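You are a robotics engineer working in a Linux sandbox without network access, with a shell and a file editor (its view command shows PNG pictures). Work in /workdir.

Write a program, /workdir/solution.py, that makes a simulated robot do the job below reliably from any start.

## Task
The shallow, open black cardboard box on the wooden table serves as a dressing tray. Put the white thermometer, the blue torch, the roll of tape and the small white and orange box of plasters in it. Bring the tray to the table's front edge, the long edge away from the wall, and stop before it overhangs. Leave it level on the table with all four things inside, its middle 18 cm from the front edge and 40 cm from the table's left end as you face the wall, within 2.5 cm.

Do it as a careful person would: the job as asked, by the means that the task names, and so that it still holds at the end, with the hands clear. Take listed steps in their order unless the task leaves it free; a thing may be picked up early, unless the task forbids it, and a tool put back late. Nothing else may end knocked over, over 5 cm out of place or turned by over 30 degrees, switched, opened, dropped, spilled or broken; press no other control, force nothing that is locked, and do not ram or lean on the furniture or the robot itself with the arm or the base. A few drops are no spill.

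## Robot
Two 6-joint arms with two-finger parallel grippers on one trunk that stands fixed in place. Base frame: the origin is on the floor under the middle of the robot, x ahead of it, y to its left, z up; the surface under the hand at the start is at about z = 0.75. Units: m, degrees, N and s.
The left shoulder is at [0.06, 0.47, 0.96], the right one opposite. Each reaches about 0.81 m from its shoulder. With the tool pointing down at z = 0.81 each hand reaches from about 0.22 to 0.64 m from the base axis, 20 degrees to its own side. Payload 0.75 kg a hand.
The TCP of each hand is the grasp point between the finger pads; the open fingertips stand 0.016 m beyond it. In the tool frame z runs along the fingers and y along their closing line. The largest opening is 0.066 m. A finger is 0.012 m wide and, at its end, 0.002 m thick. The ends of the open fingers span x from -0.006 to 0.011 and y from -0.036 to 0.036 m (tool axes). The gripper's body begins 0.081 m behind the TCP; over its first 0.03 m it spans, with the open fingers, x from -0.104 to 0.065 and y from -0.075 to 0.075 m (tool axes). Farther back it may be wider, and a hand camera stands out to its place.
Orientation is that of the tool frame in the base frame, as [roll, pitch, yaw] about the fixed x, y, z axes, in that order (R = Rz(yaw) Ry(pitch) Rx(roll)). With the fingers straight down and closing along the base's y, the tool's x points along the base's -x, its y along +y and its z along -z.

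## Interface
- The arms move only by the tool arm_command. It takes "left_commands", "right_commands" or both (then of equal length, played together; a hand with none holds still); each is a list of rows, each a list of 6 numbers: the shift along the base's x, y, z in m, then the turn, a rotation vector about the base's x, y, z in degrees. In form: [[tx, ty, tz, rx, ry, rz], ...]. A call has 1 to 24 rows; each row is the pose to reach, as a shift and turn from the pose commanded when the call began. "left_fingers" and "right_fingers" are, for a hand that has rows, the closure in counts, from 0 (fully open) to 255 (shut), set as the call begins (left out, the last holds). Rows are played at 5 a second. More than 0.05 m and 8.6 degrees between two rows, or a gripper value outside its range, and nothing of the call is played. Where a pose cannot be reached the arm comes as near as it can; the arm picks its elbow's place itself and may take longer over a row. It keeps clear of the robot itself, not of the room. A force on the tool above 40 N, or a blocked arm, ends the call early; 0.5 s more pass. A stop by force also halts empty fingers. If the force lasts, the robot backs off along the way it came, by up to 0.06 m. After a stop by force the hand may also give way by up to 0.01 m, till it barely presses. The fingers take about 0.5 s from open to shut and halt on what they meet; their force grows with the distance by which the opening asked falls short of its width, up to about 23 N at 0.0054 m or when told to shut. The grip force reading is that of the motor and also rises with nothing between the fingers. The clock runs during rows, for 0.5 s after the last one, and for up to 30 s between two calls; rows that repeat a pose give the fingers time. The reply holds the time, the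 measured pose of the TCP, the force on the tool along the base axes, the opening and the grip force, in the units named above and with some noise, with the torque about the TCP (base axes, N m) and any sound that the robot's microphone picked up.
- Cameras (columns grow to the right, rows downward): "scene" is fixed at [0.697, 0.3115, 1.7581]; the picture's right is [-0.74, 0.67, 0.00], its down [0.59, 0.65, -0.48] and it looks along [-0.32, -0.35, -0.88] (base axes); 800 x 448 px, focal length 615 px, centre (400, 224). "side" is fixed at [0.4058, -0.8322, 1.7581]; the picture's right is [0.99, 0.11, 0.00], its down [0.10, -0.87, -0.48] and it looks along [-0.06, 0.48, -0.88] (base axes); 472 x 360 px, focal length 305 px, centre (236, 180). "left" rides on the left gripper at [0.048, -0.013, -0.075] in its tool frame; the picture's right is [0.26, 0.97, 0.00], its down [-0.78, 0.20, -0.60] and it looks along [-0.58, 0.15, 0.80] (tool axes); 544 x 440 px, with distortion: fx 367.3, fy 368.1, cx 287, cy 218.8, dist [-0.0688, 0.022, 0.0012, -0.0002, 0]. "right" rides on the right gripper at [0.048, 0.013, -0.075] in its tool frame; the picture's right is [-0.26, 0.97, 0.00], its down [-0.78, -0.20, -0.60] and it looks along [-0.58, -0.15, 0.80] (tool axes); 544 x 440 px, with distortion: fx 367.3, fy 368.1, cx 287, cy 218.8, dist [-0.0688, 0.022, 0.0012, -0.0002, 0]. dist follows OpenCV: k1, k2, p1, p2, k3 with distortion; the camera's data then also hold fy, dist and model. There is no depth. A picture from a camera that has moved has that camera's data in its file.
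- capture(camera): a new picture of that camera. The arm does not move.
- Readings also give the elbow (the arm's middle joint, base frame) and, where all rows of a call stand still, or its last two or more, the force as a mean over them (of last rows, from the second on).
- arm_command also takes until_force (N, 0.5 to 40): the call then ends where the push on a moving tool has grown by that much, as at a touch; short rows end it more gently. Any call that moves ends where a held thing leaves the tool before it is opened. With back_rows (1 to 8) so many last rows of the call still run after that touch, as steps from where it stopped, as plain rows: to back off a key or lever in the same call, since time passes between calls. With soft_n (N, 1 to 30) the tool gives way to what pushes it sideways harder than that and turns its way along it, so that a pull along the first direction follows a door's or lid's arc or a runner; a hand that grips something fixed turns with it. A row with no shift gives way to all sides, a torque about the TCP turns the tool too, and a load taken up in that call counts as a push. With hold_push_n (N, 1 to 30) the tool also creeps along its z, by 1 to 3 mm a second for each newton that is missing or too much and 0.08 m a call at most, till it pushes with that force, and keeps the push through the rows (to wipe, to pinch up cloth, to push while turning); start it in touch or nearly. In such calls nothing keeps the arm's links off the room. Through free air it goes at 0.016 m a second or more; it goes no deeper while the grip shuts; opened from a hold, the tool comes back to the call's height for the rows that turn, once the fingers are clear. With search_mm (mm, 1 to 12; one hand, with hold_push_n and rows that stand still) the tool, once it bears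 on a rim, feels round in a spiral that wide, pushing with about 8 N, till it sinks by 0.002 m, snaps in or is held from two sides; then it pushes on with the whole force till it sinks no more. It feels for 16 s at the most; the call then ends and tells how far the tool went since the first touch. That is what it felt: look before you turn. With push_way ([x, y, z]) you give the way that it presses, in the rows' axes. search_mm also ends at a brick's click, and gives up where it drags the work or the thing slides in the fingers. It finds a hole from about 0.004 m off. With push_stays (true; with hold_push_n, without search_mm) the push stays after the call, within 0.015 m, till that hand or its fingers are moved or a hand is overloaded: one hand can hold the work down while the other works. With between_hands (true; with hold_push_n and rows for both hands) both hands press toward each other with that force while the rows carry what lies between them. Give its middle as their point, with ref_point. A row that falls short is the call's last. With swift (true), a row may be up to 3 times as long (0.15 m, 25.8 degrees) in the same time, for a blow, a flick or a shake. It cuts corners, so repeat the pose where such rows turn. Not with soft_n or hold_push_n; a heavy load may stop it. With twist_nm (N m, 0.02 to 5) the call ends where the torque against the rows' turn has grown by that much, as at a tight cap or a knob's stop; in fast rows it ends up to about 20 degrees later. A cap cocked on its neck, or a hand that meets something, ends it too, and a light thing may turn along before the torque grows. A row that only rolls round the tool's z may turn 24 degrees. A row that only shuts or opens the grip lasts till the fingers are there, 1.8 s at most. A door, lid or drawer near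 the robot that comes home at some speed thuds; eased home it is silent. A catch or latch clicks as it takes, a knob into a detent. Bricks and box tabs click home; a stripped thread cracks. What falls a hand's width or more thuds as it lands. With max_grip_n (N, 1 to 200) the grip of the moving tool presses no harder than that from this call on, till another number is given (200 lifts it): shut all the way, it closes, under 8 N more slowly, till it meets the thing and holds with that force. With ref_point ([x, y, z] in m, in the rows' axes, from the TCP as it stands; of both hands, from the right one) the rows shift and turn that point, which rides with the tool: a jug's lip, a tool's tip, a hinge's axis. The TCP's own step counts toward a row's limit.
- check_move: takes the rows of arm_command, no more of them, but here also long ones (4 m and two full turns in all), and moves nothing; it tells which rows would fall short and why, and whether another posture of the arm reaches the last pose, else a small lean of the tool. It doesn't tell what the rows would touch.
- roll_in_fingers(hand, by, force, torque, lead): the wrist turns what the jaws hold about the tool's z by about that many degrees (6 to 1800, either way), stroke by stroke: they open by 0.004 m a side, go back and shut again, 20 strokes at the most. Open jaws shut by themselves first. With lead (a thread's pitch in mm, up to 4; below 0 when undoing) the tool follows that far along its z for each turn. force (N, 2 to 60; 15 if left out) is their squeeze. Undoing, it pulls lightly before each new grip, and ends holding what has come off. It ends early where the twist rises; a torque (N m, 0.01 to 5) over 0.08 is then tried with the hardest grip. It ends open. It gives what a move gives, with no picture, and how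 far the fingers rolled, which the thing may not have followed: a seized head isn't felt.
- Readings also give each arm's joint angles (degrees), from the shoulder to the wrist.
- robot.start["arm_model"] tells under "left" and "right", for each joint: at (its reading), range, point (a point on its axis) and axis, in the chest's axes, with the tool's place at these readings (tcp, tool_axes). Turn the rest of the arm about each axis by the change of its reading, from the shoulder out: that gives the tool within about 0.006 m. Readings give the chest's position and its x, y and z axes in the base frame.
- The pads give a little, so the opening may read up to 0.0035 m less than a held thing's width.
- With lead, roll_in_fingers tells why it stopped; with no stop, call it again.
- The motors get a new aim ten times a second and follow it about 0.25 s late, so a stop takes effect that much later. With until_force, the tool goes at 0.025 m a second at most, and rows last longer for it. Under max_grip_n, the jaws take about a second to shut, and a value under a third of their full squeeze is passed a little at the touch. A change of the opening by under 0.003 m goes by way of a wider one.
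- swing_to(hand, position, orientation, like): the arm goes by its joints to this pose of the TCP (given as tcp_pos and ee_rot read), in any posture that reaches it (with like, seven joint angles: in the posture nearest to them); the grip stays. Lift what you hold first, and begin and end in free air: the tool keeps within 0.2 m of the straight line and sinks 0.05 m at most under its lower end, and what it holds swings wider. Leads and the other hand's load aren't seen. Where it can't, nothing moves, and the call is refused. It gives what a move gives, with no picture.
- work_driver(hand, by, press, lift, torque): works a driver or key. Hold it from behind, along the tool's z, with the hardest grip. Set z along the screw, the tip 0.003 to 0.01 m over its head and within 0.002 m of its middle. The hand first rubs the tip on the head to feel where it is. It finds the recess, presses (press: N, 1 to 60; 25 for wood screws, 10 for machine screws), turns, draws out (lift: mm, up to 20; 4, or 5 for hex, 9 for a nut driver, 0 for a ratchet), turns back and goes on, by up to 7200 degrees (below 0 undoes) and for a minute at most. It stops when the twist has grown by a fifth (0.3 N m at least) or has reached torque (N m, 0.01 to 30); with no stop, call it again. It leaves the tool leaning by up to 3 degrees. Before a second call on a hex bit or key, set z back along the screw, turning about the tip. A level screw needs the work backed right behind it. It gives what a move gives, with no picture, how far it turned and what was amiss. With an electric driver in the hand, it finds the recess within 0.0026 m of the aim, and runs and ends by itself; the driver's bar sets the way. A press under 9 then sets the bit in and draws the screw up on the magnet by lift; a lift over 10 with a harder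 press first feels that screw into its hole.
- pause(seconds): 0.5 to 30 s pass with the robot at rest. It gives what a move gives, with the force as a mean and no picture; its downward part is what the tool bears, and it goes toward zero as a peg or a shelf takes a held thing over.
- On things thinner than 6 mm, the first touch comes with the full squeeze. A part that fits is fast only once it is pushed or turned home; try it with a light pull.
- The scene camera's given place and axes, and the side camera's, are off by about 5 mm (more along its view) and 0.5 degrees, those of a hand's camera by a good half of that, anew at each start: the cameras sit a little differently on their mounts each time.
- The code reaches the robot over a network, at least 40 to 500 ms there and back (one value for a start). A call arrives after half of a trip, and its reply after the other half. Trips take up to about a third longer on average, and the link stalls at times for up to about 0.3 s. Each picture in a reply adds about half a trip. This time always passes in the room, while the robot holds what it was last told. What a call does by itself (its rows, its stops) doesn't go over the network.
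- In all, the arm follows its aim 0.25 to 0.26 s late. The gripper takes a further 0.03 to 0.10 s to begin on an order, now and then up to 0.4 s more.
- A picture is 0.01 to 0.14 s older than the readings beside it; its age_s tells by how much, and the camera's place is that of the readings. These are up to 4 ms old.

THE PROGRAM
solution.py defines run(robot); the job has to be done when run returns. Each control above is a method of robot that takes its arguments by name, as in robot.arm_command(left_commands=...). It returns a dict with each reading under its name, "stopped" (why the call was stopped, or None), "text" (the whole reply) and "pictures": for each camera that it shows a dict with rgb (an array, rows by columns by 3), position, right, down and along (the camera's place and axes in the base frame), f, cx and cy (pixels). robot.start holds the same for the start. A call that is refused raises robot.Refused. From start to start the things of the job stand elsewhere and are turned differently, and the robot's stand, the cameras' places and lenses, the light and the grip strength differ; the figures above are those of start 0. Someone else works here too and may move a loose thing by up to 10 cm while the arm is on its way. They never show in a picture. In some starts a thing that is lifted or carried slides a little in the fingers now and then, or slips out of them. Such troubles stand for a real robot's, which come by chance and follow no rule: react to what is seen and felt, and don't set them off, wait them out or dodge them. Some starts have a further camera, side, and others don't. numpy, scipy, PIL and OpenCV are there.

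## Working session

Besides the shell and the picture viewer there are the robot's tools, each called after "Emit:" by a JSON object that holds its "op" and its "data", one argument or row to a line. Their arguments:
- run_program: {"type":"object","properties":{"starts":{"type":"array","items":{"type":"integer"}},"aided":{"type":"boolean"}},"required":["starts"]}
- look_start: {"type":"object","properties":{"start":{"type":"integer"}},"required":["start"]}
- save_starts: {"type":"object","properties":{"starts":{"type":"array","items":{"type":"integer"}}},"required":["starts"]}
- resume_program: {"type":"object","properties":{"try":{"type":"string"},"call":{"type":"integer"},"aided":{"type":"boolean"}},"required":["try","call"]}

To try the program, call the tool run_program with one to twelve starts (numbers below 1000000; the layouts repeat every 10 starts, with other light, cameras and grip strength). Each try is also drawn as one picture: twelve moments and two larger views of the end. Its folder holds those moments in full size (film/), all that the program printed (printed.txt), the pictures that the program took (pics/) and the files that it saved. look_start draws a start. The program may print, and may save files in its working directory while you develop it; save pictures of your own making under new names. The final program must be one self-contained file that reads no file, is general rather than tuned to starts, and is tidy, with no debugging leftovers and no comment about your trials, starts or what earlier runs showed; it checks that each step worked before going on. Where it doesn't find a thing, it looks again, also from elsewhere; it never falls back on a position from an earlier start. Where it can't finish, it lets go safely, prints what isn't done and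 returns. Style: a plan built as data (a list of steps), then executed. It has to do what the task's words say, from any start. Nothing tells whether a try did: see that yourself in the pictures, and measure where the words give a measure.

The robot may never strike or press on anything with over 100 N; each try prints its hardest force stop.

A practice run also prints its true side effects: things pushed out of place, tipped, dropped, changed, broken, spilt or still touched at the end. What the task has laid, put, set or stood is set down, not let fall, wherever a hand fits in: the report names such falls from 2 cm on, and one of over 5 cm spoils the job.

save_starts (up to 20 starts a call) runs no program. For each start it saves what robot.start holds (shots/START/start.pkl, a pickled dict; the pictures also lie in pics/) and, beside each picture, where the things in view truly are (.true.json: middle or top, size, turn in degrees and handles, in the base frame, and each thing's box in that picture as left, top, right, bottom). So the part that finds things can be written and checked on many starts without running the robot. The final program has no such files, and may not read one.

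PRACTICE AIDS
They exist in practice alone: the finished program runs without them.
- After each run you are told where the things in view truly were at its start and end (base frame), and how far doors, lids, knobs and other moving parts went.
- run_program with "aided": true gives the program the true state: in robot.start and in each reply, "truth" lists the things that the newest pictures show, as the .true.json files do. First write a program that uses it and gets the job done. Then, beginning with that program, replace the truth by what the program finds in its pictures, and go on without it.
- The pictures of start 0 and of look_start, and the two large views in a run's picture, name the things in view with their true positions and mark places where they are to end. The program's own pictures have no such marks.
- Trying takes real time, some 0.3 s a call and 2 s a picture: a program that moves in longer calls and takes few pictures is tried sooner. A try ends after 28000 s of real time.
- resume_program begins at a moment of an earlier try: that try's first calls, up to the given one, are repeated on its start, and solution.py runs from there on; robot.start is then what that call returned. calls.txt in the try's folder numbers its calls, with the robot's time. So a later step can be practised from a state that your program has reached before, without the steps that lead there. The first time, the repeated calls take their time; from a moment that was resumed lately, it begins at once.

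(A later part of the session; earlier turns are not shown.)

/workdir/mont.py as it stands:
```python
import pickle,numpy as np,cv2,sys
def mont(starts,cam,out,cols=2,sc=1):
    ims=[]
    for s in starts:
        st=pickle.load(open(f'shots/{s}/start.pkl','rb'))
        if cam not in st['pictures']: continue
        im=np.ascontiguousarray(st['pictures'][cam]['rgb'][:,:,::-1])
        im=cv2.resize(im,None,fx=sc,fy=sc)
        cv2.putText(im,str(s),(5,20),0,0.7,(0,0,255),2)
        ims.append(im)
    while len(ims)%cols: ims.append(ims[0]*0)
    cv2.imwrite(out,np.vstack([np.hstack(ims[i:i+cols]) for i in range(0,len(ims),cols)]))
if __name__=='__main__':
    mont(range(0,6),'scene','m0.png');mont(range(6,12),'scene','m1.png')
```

Emit:
{"op": "run_program", "data": {
  "starts": [0,3],
  "aided": true
}}

```text
start 0: the program ran to its end; ended at 32 s after 31 calls; force stops 0; side effects: none; picture: runs/002_start0/film.png
truly, at the start (base frame, m): digital thermometer middle [0.371, -0.186, 0.755], turned 177.0 degrees; shoe box top [0.523, -0.001, 0.754], turned -90.0 degrees; pocket torch middle [0.283, 0.115, 0.767], turned -118.0 degrees; plaster tape roll middle [0.387, -0.095, 0.762], turned -109.0 degrees; box of fabric plasters middle [0.291, -0.017, 0.802], turned 36.0 degrees; black shoe box middle [0.523, -0.001, 0.792], turned -90.0 degrees; table front strip top [0.372, -0.2, 0.75], turned -90.0 degrees; torch switch middle [0.282, 0.113, 0.784], slid to 0.0 (shut 0.0, open 0.008); thermometer button middle [0.425, -0.188, 0.762], slid to -0.0 (shut 0.0, open 0.001); long wrapped bandage middle [0.566, -0.216, 0.762]
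truly, at the end (base frame, m): digital thermometer middle [0.371, -0.186, 0.755], turned 177.0 degrees; shoe box top [0.523, -0.001, 0.754], turned -90.0 degrees; pocket torch middle [0.283, 0.115, 0.767], turned -118.0 degrees; plaster tape roll middle [0.387, -0.095, 0.762], turned -109.0 degrees; box of fabric plasters middle [0.291, -0.017, 0.802], turned 36.0 degrees; black shoe box middle [0.523, -0.001, 0.792], turned -90.0 degrees; table front strip top [0.372, -0.2, 0.75], turned -90.0 degrees; thermometer button middle [0.425, -0.188, 0.762], slid to -0.0 (shut 0.0, open 0.001); torch switch middle [0.282, 0.113, 0.784], slid to 0.0 (shut 0.0, open 0.008); long wrapped bandage middle [0.566, -0.216, 0.762]; paper scrap middle [0.628, -0.333, 0.754]; torn foil wrapper middle [0.662, -0.269, 0.753]; clear case lid middle [0.609, -0.448, 0.778], turned to -0.0 degrees (shut 0.0, open 95.0); torn paper sleeve middle [0.691, -0.236, 0.754]; iodine swab sachet middle [0.62, -0.431, 0.758]; alcohol swab sachet middle [0.625, -0.425, 0.756]
truly, parts that move: torch switch slides from 0 (shut) to 8 (open) mm: 0 at the start, 0 to 0 on the way, 0 at the end; thermometer button slides from 0 (shut) to 1 (open) mm: -0 at the start, -0 to -0 on the way, -0 at the end; clear case lid turns from 0 (shut) to 95 (open) degrees: -0 at the start, -0 to -0 on the way, -0 at the end
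3  0.15 1.1 ] err [-0.1  4.8  3.4] [-0.6 -0.5  0.4] F [-14.9, 14.3, -10.2] None [] [42.8, 21.9, 0.0, 56.4, 23.8, 121.5, 52.0]
4.5 right to [ 0.3  -0.23  1.1 ] err [-4.1 -3.6  4.4] [ 0.6 -0.4  0.1] F [-12.4, -7.3, -9.1] None [] [35.0, 9.9, 0.0, 73.8, 19.6, 119.5, 41.0]
6.8 left to [0.3  0.15 1.  ] err [-1.9 -0.1  5.2] [-0.1  0.5 -0. ] F [4.9, -4.3, 5.3] None [] [43.3, 22.2, 0.0, 75.0, 21.2, 104.9, 44.6]
6.8 right to [ 0.3  -0.23  1.  ] err [1.6 1.7 6. ] [ 0.3  0.1 -0.5] F [1.6, 0.2, 6.1] None [] [35.0, 12.7, 0.0, 89.0, 17.7, 102.9, 35.6]
9.6 left to [0.3  0.15 1.  ] err [ -0.5  -1.3 -14.3] [ 1.4  1.3 -0.5] F [11.5, -14.0, 2.7] None [] [53.2, 10.5, 0.0, 90.7, 0.2, 80.7, 52.6]
9.6 right to [ 0.3  -0.23  1.  ] err [ -0.1  -0.2 -11.3] [-1.5  1.6  0.3] F [10.4, 9.5, 3.4] None [] [44.9, -0.8, 0.0, 104.7, 0.1, 78.3, 44.5]
12.6 left to [0.25 0.2  1.  ] err [ 1.2 -1.4  4.5] [-1.   0.8  0.6] F [8.7, -11.9, 3.5] None [] [54.1, -4.3, 0.0, 105.7, 1.3, 78.3, 9.4]
12.6 right to [ 0.25 -0.28  1.  ] err [0.9 0.6 3.5] [ 1.5  0.6 -0.3] F [8.2, 9.4, 1.2] None [] [43.9, -16.1, 0.0, 117.9, 1.5, 77.7, -1.2]
15.6 left to [0.3 0.3 1. ] err [-0.2 -1.1  1.2] [-0.9  1.6 -0.3] F [10.7, -8.2, 1.0] None [] [34.4, -10.4, 0.0, 112.9, 1.6, 78.3, -56.2]
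15.6 right to [ 0.3  -0.38  1.  ] err [-2.7 -1.3  1.8] [0.8 0.8 0. ] F [2.8, 1.4, 1.1] None [] [19.6, -18.5, 0.0, 120.4, 1.0, 78.5, -70.7]
18.7 left to [0.45 0.25 1.  ] err [-5.9  2.2  1.7] [-1.1  0.3 -0.1] F [-15.8, 7.2, -6.9] None [] [29.0, 16.4, 0.0, 79.2, 1.1, 84.0, -106.2]
18.7 right to [ 0.45 -0.33  1.  ] err [-2.  -1.5 -1.4] [ 0.8  0.4 -0.4] F [-13.8, -5.3, -6.0] None [] [19.2, 11.0, 0.0, 87.6, 0.9, 81.5, -115.5]
23.2 left to [0.3 0.2 1. ] err [ 6.   0.  -1.8] [ 1.5  0.5 -0.3] F [9.2, -8.5, 2.3] None [] [47.6, 16.4, 0.0, 82.5, 0.2, 102.5, 2.3]
23.2 right to [ 0.3  -0.28  1.  ] err [ 6.   1.6 -4.2] [-1.6  1.4  0.9] F [10.0, 7.6, -1.1] None [] [39.5, 6.8, 0.0, 96.7, -2.5, 98.5, -6.3]
27.4 left to [0.3  0.15 1.  ] err [ 0.7  0.3 -5.8] [ 2.4  0.7 -0.5] F [11.9, -11.3, 2.3] None [] [43.8, 10.0, 0.0, 92.0, 19.0, 81.3, 85.3]
27.4 right to [ 0.3  -0.23  1.  ] err [-0.6 -2.  -0.7] [-2.7  0.6  0.3] F [13.5, 7.2, 2.1] None [] [34.5, 0.1, 0.0, 103.6, 17.9, 82.5, 76.2]
30.5 left to [0.42 0.14 1.  ] err [-7.8  0.3  8.2] [ 0.8 -1.3 -0.1] F [-12.8, 9.4, -3.8] None [] [37.2, 15.8, 0.0, 81.1, 15.3, 70.9, 123.3]
30.5 right to [ 0.42 -0.22  1.  ] err [-7.1 -0.6  5.6] [-0.8 -0.9  0.2] F [-12.1, -6.0, -3.0] None [] [27.7, 7.9, 0.0, 92.7, 17.6, 70.4, 112.7]

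start 3: the program ran to its end; ended at 24 s after 31 calls; force stops 0; side effects: none; picture: runs/002_start3/film.png
truly, at the start (base frame, m): digital thermometer middle [0.363, -0.321, 0.755], turned 71.0 degrees; shoe box top [0.518, -0.009, 0.754], turned -90.0 degrees; pocket torch middle [0.365, 0.244, 0.767], turned -86.0 degrees; plaster tape roll middle [0.399, -0.089, 0.762], turned 48.0 degrees; box of fabric plasters middle [0.268, 0.045, 0.802], turned -29.0 degrees; black shoe box middle [0.518, -0.009, 0.792], turned -90.0 degrees; table front strip top [0.322, -0.25, 0.75], turned -90.0 degrees; torch switch middle [0.365, 0.241, 0.784], slid to 0.0 (shut 0.0, open 0.008); thermometer button middle [0.345, -0.371, 0.762], slid to -0.0 (shut 0.0, open 0.001); long wrapped bandage middle [0.516, -0.266, 0.762]; long gauze roll middle [0.668, 0.09, 0.763]
truly, at the end (base frame, m): digital thermometer middle [0.363, -0.321, 0.755], turned 71.0 degrees; shoe box top [0.518, -0.009, 0.754], turned -90.0 degrees; pocket torch middle [0.365, 0.244, 0.767], turned -86.0 degrees; plaster tape roll middle [0.399, -0.089, 0.762], turned 48.0 degrees; box of fabric plasters middle [0.268, 0.045, 0.802], turned -29.0 degrees; black shoe box middle [0.518, -0.009, 0.792], turned -90.0 degrees; table front strip top [0.322, -0.25, 0.75], turned -90.0 degrees; torch switch middle [0.365, 0.241, 0.784], slid to 0.0 (shut 0.0, open 0.008); long wrapped bandage middle [0.516, -0.266, 0.762]; thermometer button middle [0.345, -0.371, 0.762], slid to -0.0 (shut 0.0, open 0.001); torn foil wrapper middle [0.612, -0.319, 0.753]; paper scrap middle [0.578, -0.383, 0.754]; torn paper sleeve middle [0.641, -0.286, 0.754]; long gauze roll middle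 [0.668, 0.09, 0.763]; red latch middle [0.71, -0.113, 0.848], turned to 0.0 degrees (shut 0.0, open 70.0); short gauze roll middle [0.702, 0.042, 0.764]
truly, parts that move: torch switch slides from 0 (shut) to 8 (open) mm: 0 at the start, 0 to 0 on the way, 0 at the end; thermometer button slides from 0 (shut) to 1 (open) mm: -0 at the start, -0 to -0 on the way, -0 at the end; clear case lid turns from 0 (shut) to 95 (open) degrees: -0 at the start, -0 to -0 on the way, -0 at the end; red latch turns from 0 (shut) to 70 (open) degrees: 0 at the start, 0 to 0 on the way, 0 at the end
3  0.15 1.1 ] err [-2.3  2.4  3.4] [-0.5 -0.1  0.4] F [-17.1, 15.7, -12.4] None [] [43.1, 22.1, 0.0, 56.2, 24.2, 121.7, 52.5]
3.4 right to [ 0.3  -0.23  1.1 ] err [-4.8 -4.9  3.3] [ 0.3 -0.2  0.2] F [-14.4, -9.9, -9.9] None [] [35.0, 9.9, 0.0, 74.2, 19.4, 119.6, 40.8]
5.0 left to [0.3  0.15 1.  ] err [-0.4  1.7  1.2] [ 0.   0.2 -0.3] F [7.0, -6.6, 5.9] None [] [43.2, 22.3, 0.0, 75.5, 20.7, 104.3, 44.0]
5.0 right to [ 0.3  -0.23  1.  ] err [ 0.9 -0.9  9. ] [ 0.8 -0.4 -0. ] F [2.0, 0.7, 6.0] None [] [34.9, 11.8, 0.0, 89.5, 17.4, 102.8, 34.9]
7.0 left to [0.3  0.15 1.  ] err [-0.9 -0.9 -9.3] [ 0.9  0.8 -0.6] F [11.8, -14.2, 3.5] None [] [53.2, 9.8, 0.0, 90.8, 0.2, 80.6, 52.5]
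7.0 right to [ 0.3  -0.23  1.  ] err [  0.5   1.2 -11.8] [-1.2  1.6  0. ] F [12.1, 11.6, 3.1] None [] [44.9, -0.6, 0.0, 104.7, 0.3, 78.0, 44.8]
9.2 left to [0.25 0.2  1.  ] err [3.  0.1 5.7] [-0.4  0.9  0.6] F [8.8, -10.6, 4.8] None [] [53.8, -4.0, 0.0, 105.2, 1.0, 79.1, 9.2]
9.2 right to [ 0.25 -0.28  1.  ] err [2.4 2.1 2.7] [ 1.1  0.4 -0.2] F [8.9, 10.2, 2.6] None [] [44.2, -15.6, 0.0, 117.5, 1.0, 77.6, -0.8]
11.5 left to [0.3 0.3 1. ] err [-2.2 -1.3 -2. ] [-0.8  1.4 -0.2] F [10.8, -9.1, 3.8] None [] [34.8, -10.6, 0.0, 113.7, 1.4, 77.7, -55.8]
11.5 right to [ 0.3  -0.38  1.  ] err [-1.4  0.3  1.8] [0.8 1.2 0.1] F [4.7, 3.4, -2.3] None [] [19.8, -17.9, 0.0, 119.9, 1.1, 78.9, -70.5]
14.0 left to [0.45 0.25 1.  ] err [-2.8  4.7  3.2] [-0.7  1.  -0.1] F [-16.8, 8.4, -7.2] None [] [28.6, 17.3, 0.0, 77.6, 1.1, 85.6, -106.6]
14.0 right to [ 0.45 -0.33  1.  ] err [-4.1 -4.8 -0.2] [ 0.6  0.2 -0. ] F [-14.6, -5.6, -6.8] None [] [19.0, 10.3, 0.0, 88.3, 0.7, 81.3, -116.1]
17.5 left to [0.3 0.2 1. ] err [ 3.6 -4.1  2. ] [ 1.2 -0.2 -0.8] F [3.1, -2.1, 3.2] None [] [48.4, 16.2, 0.0, 82.0, 0.0, 102.6, 2.8]
17.5 right to [ 0.3  -0.28  1.  ] err [ 4.4  2.5 -4.5] [-1.6  0.9  0.6] F [12.8, 9.8, 0.0] None [] [39.9, 6.5, 0.0, 97.1, -2.6, 98.1, -5.5]
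20.9 left to [0.3  0.15 1.  ] err [  1.2   1.8 -10.2] [ 1.8  1.1 -0.1] F [14.1, -11.4, 3.4] None [] [43.2, 10.0, 0.0, 93.0, 19.8, 80.5, 84.5]
20.9 right to [ 0.3  -0.23  1.  ] err [ 0.5 -1.2  0. ] [-2.4  0.6 -0. ] F [14.0, 8.1, 3.2] None [] [34.3, 0.2, 0.0, 103.4, 18.2, 82.5, 76.3]
23.1 left to [0.42 0.14 1.  ] err [-6.1 -0.2  6. ] [ 0.5 -0.8 -0. ] F [-13.8, 10.5, -4.4] None [] [36.8, 16.3, 0.0, 80.7, 16.0, 71.1, 122.9]
23.1 right to [ 0.42 -0.22  1.  ] err [-8.7  2.1  4.9] [-0.5 -0.9  0.6] F [-13.5, -6.3, -3.7] None [] [28.0, 8.0, 0.0, 92.7, 18.0, 70.2, 112.4]
```

```bash
cd /workdir; ls runs/002_start0 runs/002_start0/pics | head -30; head -c 3500 runs/002_start0/printed.txt; head -8 runs/002_start0/calls.txt | cut -c1-250; python3 -c "
import pickle,numpy as np,cv2
l=pickle.load(open('runs/002_start0/log.pkl','rb'))
ims=[r['pictures'][c]['rgb'][:,:,::-1] for c,_,r in l if c!='scene']
ims=[cv2.resize(i,None,fx=.7,fy=.7) for i in ims[0::2]+ims[1::2]]
cv2.imwrite('m0.png',np.vstack([np.hstack(ims[i:i+5]) for i in range(0,20,5)]))
"
```

```text
runs/002_start0:
calls.txt
film
film.png
log.pkl
pics
printed.txt
solution.py

runs/002_start0/pics:
000_left.json
000_left.png
000_right.json
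000_right.png
000_scene.json
000_scene.png
000_side.json
000_side.png
002_left.json
002_left.png
003_right.json
003_right.png
004_scene.json
004_scene.png
006_left.json
006_left.png
007_right.json
007_right.png
009_left.json
009_left.png
1.6 left to [0.25 0.25 1.05] err [ 3.2 -3.2 -0.3] [ 0.4 -0.3  0.3] F [10.0, -9.3, 1.3] None [] [39.0, -0.4, 0.0, 96.0, 15.5, 103.7, 40.4]
1.6 right to [ 0.25 -0.25  1.05] err [ 2.8  2.7 -0.9] [-0.1 -0.1 -0.3] F [10.5, 9.8, 2.3] None [] [38.8, -0.5, 0.0, 96.2, 15.8, 103.7, 40.2]
t: 1.6
left_tcp_pos: [0.2532, 0.2468, 1.0497]
left_ee_rot: [179.6, -24.7, -179.5]
left_wrist_force: [10.0, -9.3, 1.3]
left_moment: [-0.15, -0.41, 0.13]
left_gripper_width: 0.066
left_finger_force: 0.1
left_joint angles: [39.0, -0.4, 0.0, 96.0, 15.5, 103.7, 40.4]
left_elbow: [0.1026, 0.4362, 1.2609]
right_tcp_pos: [0.2528, -0.2473, 1.0491]
right_ee_rot: [-179.9, -24.9, 179.7]
right_wrist_force: [10.5, 9.8, 2.3]
right_moment: [0.19, -0.42, -0.17]
right_gripper_width: 0.0661
right_finger_force: 0.0
right_joint angles: [38.8, -0.5, 0.0, 96.2, 15.8, 103.7, 40.2]
right_elbow: [0.1034, -0.4334, 1.2613]
left joints allow a turn about the tool's z of: [210.0, -130.0]
right joints allow a turn about the tool's z of: [130.0, -210.0]
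chest position: [-0.0002, -0.0, 0.9601]
chest axes: [[1.0, 0.0, 0.0], [0.0, 1.0, 0.0], [0.0, 0.0, 1.0]]
{'stopped': None, 'text': 'taken', 'taken': '', 'truth': [{'name': 'digital thermometer', 'centre': [0.371, -0.186, 0.755], 'size': [0.129, 0.02, 0.011], 'yaw': 177.0, 'tilt': 0, 'foot_top_z': [0.75, 0.761]}, {'name': 'shoe box', 'top': [0.523, -0.001, 0.754], 'size': [0.254, 0.144], 'yaw': -90.0}, {'name': 'pocket torch', 'centre': [0.283, 0.115, 0.767], 'size': [0.13, 0.036, 0.036], 'yaw': -118.0, 'tilt': 2, 'foot_top_z': [0.746, 0.787]}, {'name': 'plaster tape roll', 'centre': [0.387, -0.095, 0.762], 'size': [0.036, 0.036, 0.025], 'yaw': -109.0, 'tilt': 0, 'foot_top_z': [0.75, 0.775]}, {'name': 'box of fabric plasters', 'centre': [0.291, -0.017, 0.802], 'size': [0.072, 0.026, 0.105], 'yaw': 36.0, 'tilt': 0, 'foot_top_z': [0.75, 0.855]}, {'name': 'black shoe box', 'centre': [0.523, -0.001, 0.792], 'size': [0.26, 0.15, 0.085], 'yaw': -90.0, 'tilt': 0, 'foot_top_z': [0.75, 0.835]}, {'name': 'table front strip', 'top': [0.372, -0.2, 0.75], 'size': [1.12, 0.24], 'yaw': -90.0}, {'name': 'torch switch', 'centre': [0.282, 0.113, 0.784], 'moves': 'slides', 'axis': [-0.47, -0.88, 0.04], 'now': 0.0, 'shut_open': [0.0, 0.008]}, {'name': 'thermometer button', 'centre': [0.425, -0.188, 0.762], 'moves': 'slides', 'axis': [0.0, 0.0, -1.0], 'now': -0.0, 'shut_open': [0.0, 0.001]}, {'name': 'long wrapped bandage', 'centre': [0.566, -0.216, 0.762], 'corners': [[0.607, -0.17, 0.765], [0.585, -0.157, 0.76], [0.526, -0.262, 0.76], [0.548, -0.274, 0.76]], 'top_z': 0.775}]}
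4.5 left to [0.3  0.15 1.1 ] err [-0.1  4.8  3.4] [-0.6 -0.5  0.4] F [-14.9, 14.3, -10.2] None [] [42.8, 21.9, 0.0, 56.4, 23.8, 121.5, 52.0]
4.5 right to [ 0.3  -0.23  1.1 ] err [-4.1 -3.6  4.4] [ 0.6 -0.4  0.1] F [-12.4, -7.3, -9.1] None [] [35.0, 9.9, 0.0, 73.8, 19.6, 119.5, 41.0]
6.8 left to [0.3  0.15 1.  ] err [-1.9 -0.1  5.2] [-0.1  0.5 -0. ] F [4.9, -4.3, 5.3] None [] [43.3, 22.2, 0.0, 75.0, 21.2, 104.9, 44.6]
6.8 right to [ 0.3  -0.23  1.  ] err [1.6 1.7 6. ] [ 0.3  0.1 -0.5] F [1.6, 0.2, 6.1] None [] [35.0, 12.7, 0.0, 89.0, 17.7, 102.9, 35.6]
9.6 left to [0.3  0.15 1.  ] err [ -0.5  -1.3 -14.3] [ 1.4  1.3 -0.5] F [11.5, -14.0, 2.7] None [] [53.2, 10.5, 0.0, 90.7, 0.2, 80.7, 52.6]
9.6 right to [ 0.3  -0.23  1.  ] err [ -0.1  -0.2 -11.3] [-1.5  1.6  0.3] F [10.4, 9.5, 3.4] None [] [44.9, -0.8, 0.0, 104.7, 0.1, 78.3, 44.5]
12.6 left to [0.25 0.2  1.  ] err [ 1.2 -1.4  4.5] [-1.   0.8  0.61 1.6 s arm_command
2 1.9 s capture
3 2.4 s capture
4 2.8 s capture
5 4.5 s arm_command
6 4.8 s capture
7 5.3 s capture
8 6.8 s arm_command
```

View /workdir/m0.png

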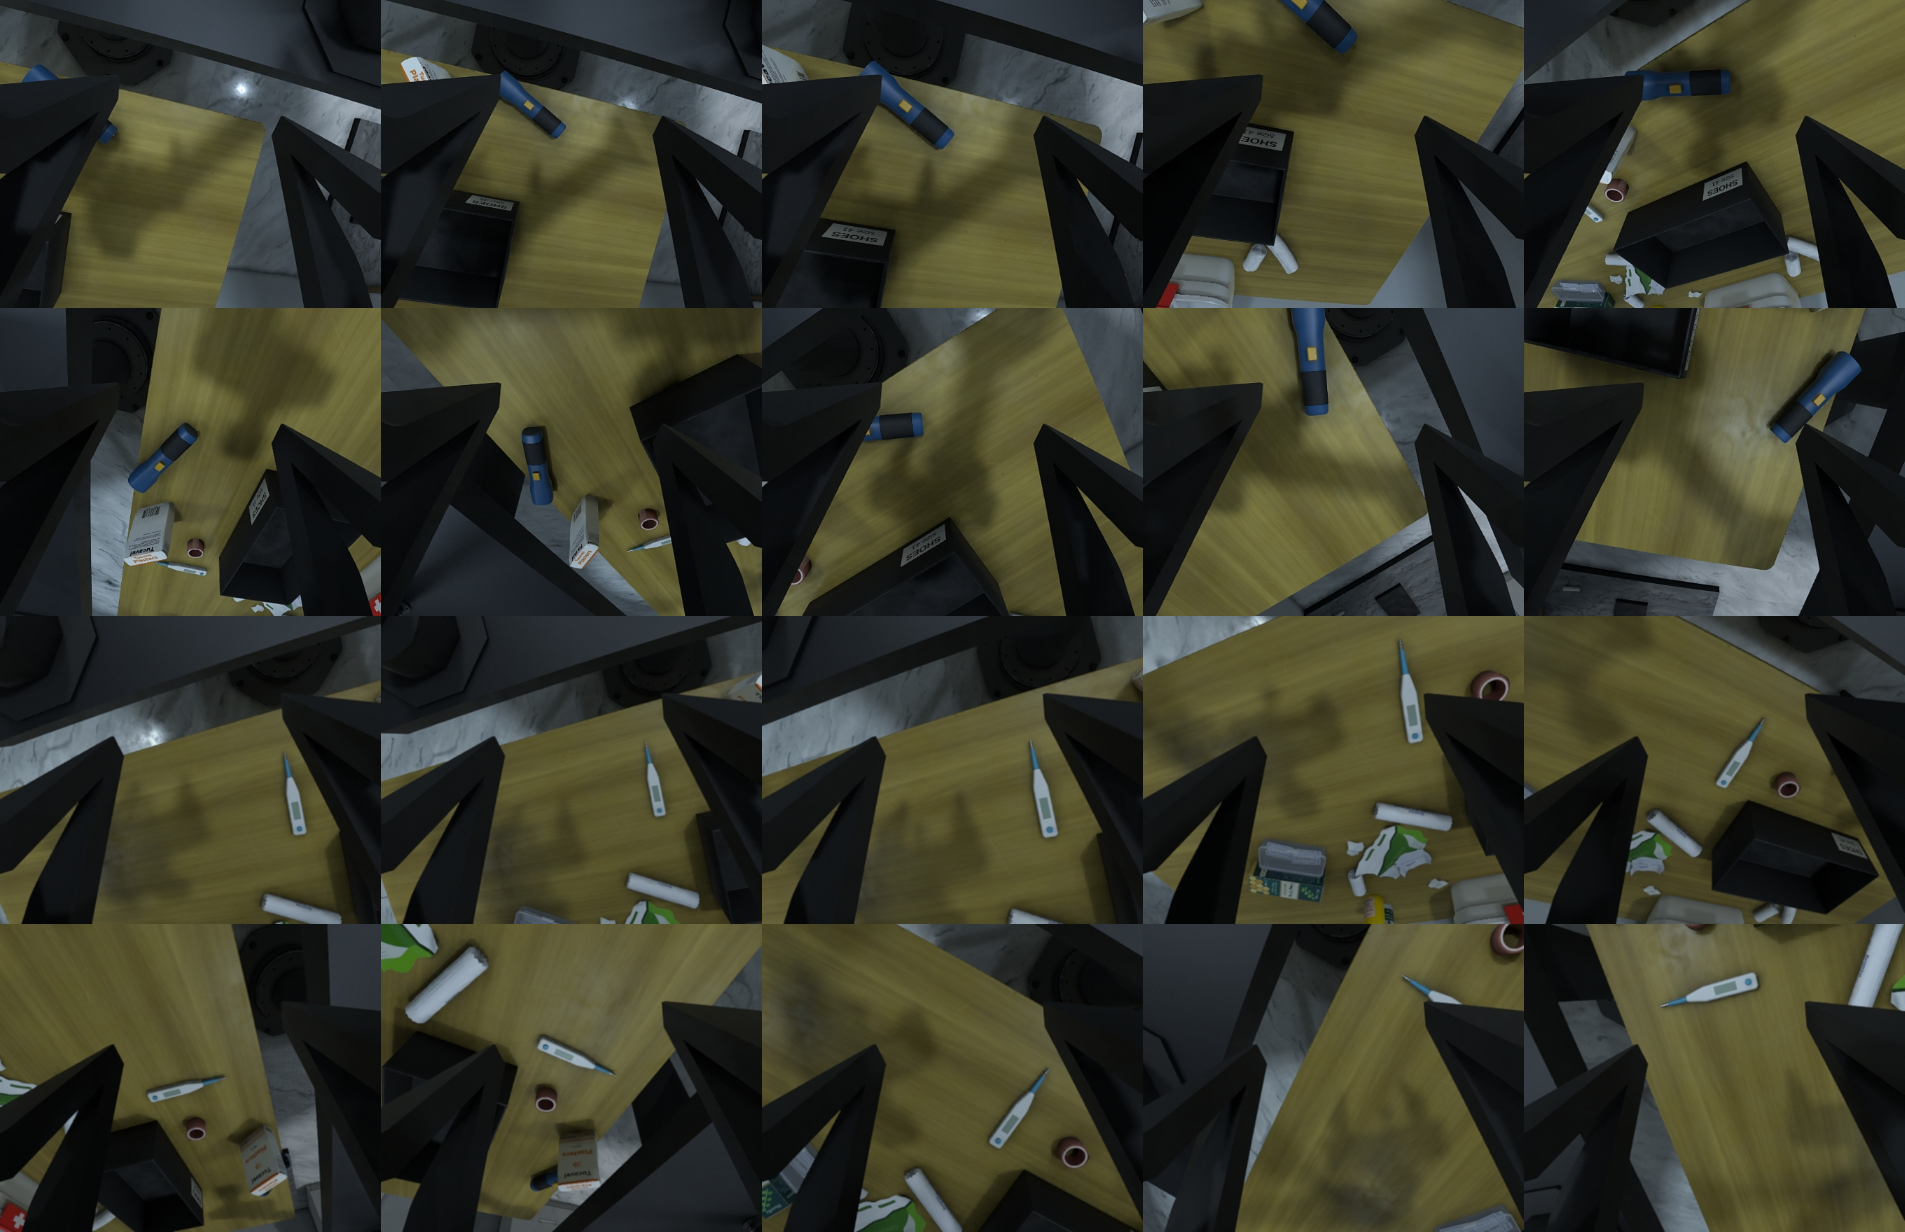

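Emit:
{"op": "save_starts", "data": {
  "starts": [20,21,22,23,24,25,26,27,28,29,30,31,32,33,34,35,36,37,38,39]
}}

```text
shots/20: start.pkl, pics/000_scene.true.json, pics/000_right.true.json, pics/000_left.true.json, pics/000_side.true.json
shots/21: start.pkl, pics/000_scene.true.json, pics/000_right.true.json, pics/000_left.true.json, pics/000_side.true.json
shots/22: start.pkl, pics/000_scene.true.json, pics/000_right.true.json, pics/000_left.true.json, pics/000_side.true.json
shots/23: start.pkl, pics/000_scene.true.json, pics/000_right.true.json, pics/000_left.true.json, pics/000_side.true.json
shots/24: start.pkl, pics/000_scene.true.json, pics/000_right.true.json, pics/000_left.true.json, pics/000_side.true.json
shots/25: start.pkl, pics/000_scene.true.json, pics/000_right.true.json, pics/000_left.true.json, pics/000_side.true.json
shots/26: start.pkl, pics/000_scene.true.json, pics/000_right.true.json, pics/000_left.true.json, pics/000_side.true.json
shots/27: start.pkl, pics/000_scene.true.json, pics/000_right.true.json, pics/000_left.true.json, pics/000_side.true.json
shots/28: start.pkl, pics/000_scene.true.json, pics/000_right.true.json, pics/000_left.true.json, pics/000_side.true.json
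shots/29: start.pkl, pics/000_scene.true.json, pics/000_right.true.json, pics/000_left.true.json, pics/000_side.true.json
shots/30: start.pkl, pics/000_scene.true.json, pics/000_right.true.json, pics/000_left.true.json, pics/000_side.true.json
shots/31: start.pkl, pics/000_scene.true.json, pics/000_right.true.json, pics/000_left.true.json, pics/000_side.true.json
shots/32: start.pkl, pics/000_scene.true.json, pics/000_right.true.json, pics/000_left.true.json, pics/000_side.true.json
shots/33: start.pkl, pics/000_scene.true.json, pics/000_right.true.json, pics/000_left.true.json, pics/000_side.true.json
shots/34: start.pkl, pics/000_scene.true.json, pics/000_right.true.json, pics/000_left.true.json, pics/000_side.true.json
shots/35: start.pkl, pics/000_scene.true.json, pics/000_right.true.json, pics/000_left.true.json, pics/000_side.true.json
shots/36: start.pkl, pics/000_scene.true.json, pics/000_right.true.json, pics/000_left.true.json, pics/000_side.true.json
shots/37: start.pkl, pics/000_scene.true.json, pics/000_right.true.json, pics/000_left.true.json, pics/000_side.true.json
shots/38: start.pkl, pics/000_scene.true.json, pics/000_right.true.json, pics/000_left.true.json, pics/000_side.true.json
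shots/39: start.pkl, pics/000_scene.true.json, pics/000_right.true.json, pics/000_left.true.json, pics/000_side.true.json
```

Emit:
{"op": "save_starts", "data": {
  "starts": [40,41,42,43,44,45,46,47,48,49,50,51,52,53,54,55,56,57,58,59]
}}

```text
shots/40: start.pkl, pics/000_scene.true.json, pics/000_right.true.json, pics/000_left.true.json, pics/000_side.true.json
shots/41: start.pkl, pics/000_scene.true.json, pics/000_right.true.json, pics/000_left.true.json, pics/000_side.true.json
shots/42: start.pkl, pics/000_scene.true.json, pics/000_right.true.json, pics/000_left.true.json, pics/000_side.true.json
shots/43: start.pkl, pics/000_scene.true.json, pics/000_right.true.json, pics/000_left.true.json, pics/000_side.true.json
shots/44: start.pkl, pics/000_scene.true.json, pics/000_right.true.json, pics/000_left.true.json, pics/000_side.true.json
shots/45: start.pkl, pics/000_scene.true.json, pics/000_right.true.json, pics/000_left.true.json, pics/000_side.true.json
shots/46: start.pkl, pics/000_scene.true.json, pics/000_right.true.json, pics/000_left.true.json, pics/000_side.true.json
shots/47: start.pkl, pics/000_scene.true.json, pics/000_right.true.json, pics/000_left.true.json, pics/000_side.true.json
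shots/48: start.pkl, pics/000_scene.true.json, pics/000_right.true.json, pics/000_left.true.json, pics/000_side.true.json
shots/49: start.pkl, pics/000_scene.true.json, pics/000_right.true.json, pics/000_left.true.json, pics/000_side.true.json
shots/50: start.pkl, pics/000_scene.true.json, pics/000_right.true.json, pics/000_left.true.json, pics/000_side.true.json
shots/51: start.pkl, pics/000_scene.true.json, pics/000_right.true.json, pics/000_left.true.json, pics/000_side.true.json
shots/52: start.pkl, pics/000_scene.true.json, pics/000_right.true.json, pics/000_left.true.json, pics/000_side.true.json
shots/53: start.pkl, pics/000_scene.true.json, pics/000_right.true.json, pics/000_left.true.json, pics/000_side.true.json
shots/54: start.pkl, pics/000_scene.true.json, pics/000_right.true.json, pics/000_left.true.json, pics/000_side.true.json
shots/55: start.pkl, pics/000_scene.true.json, pics/000_right.true.json, pics/000_left.true.json, pics/000_side.true.json
shots/56: start.pkl, pics/000_scene.true.json, pics/000_right.true.json, pics/000_left.true.json, pics/000_side.true.json
shots/57: start.pkl, pics/000_scene.true.json, pics/000_right.true.json, pics/000_left.true.json, pics/000_side.true.json
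shots/58: start.pkl, pics/000_scene.true.json, pics/000_right.true.json, pics/000_left.true.json, pics/000_side.true.json
shots/59: start.pkl, pics/000_scene.true.json, pics/000_right.true.json, pics/000_left.true.json, pics/000_side.true.json
```

```bash
cd /workdir; python3 -c "
from mont import *
mont(range(20,60),'scene','m0.png',5,0.45);mont(range(20,60),'right','m1.png',8,0.4)
import pickle
print([s for s in range(60) if 'side' not in pickle.load(open(f'shots/{s}/start.pkl','rb'))['pictures']])
"
```

```text
[]
```

View /workdir/m0.png

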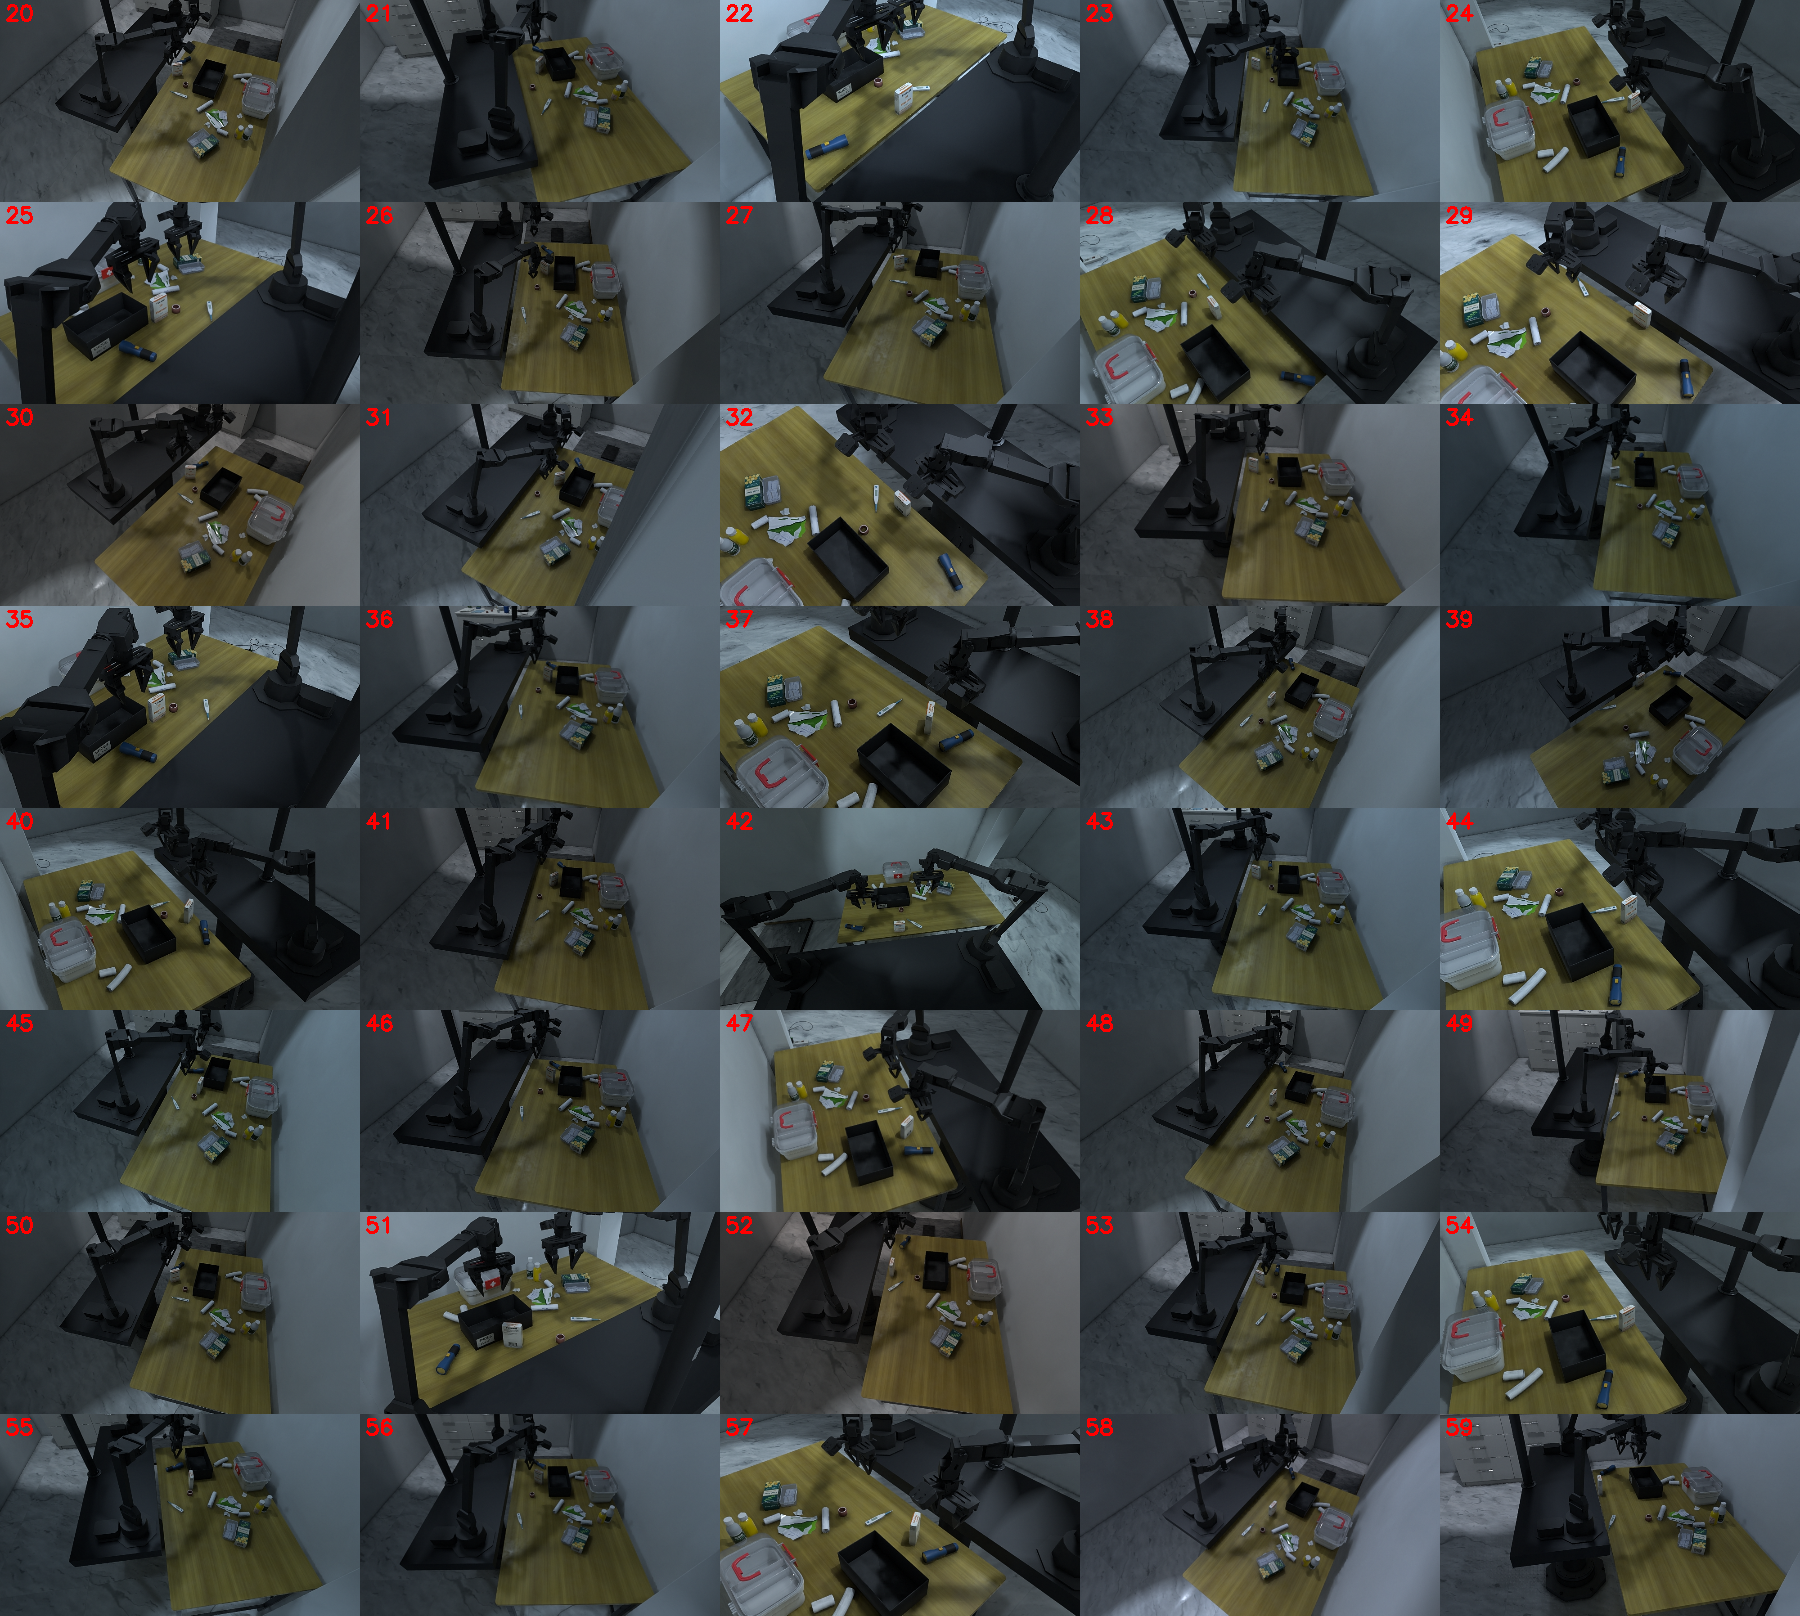

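View /workdir/m1.png

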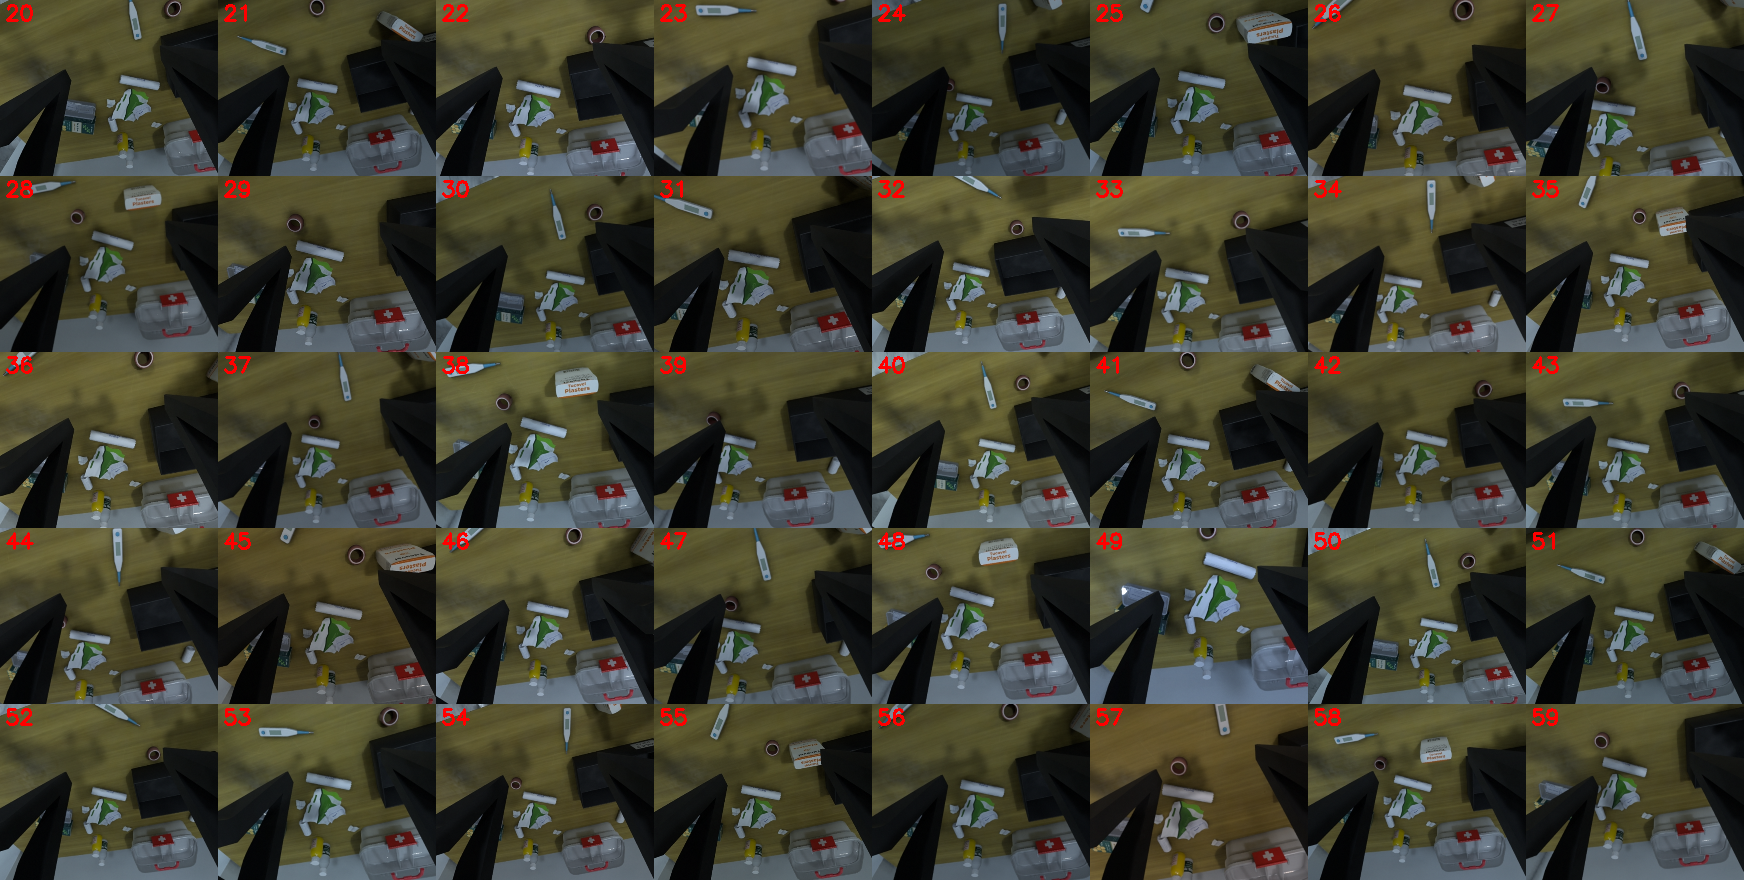

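```bash
cd /workdir; cat > col.py <<'E'
import pickle,numpy as np,cv2
def feats(rgb):
    im=cv2.GaussianBlur(rgb.astype(np.float32),(0,0),0.8)+4
    L=np.log(im)
    yel=(L[...,0]+L[...,1])/2-L[...,2]; red=L[...,0]-L[...,1]
    w=(yel>0.25)&(np.abs(red)<0.35)&(im[...,1]>25)
    m=np.median(L[w],0)
    L=L-m
    return (L[...,0]+L[...,1])/2-L[...,2],L[...,0]-L[...,1],L[...,1],np.exp(m)
if __name__=='__main__':
    l=pickle.load(open('runs/002_start0/log.pkl','rb'))
    P=[r['pictures'][c]['rgb'] for c,_,r in l if c!='scene']
    ims=[P[10],P[11],P[4]]+[pickle.load(open(f'shots/{s}/start.pkl','rb'))['pictures']['right']['rgb'] for s in (45,8)]
    rows=[]
    for im in ims:
        y,r,v,m=feats(im);print(m)
        cm=lambda a,lo,hi:cv2.applyColorMap(np.clip((a-lo)/(hi-lo)*255,0,255).astype(np.uint8),cv2.COLORMAP_TURBO)
        rows.append(cv2.resize(np.hstack([(255*(im[:,:,::-1]/255.)**.7).astype(np.uint8),cm(y,-1.6,.4),cm(r,-.8,.8),cm(v,-2,1)]),None,fx=.8,fy=.8))
    cv2.imwrite('m0.png',np.vstack(rows))
E
python3 col.py
```

```text
[97.00841  93.90131  55.635036]
[91.69854  87.5768   48.997005]
[95.00761  92.08374  54.464363]
[79.19536  70.22425  38.326252]
[69.48195 73.56214 45.51195]
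```

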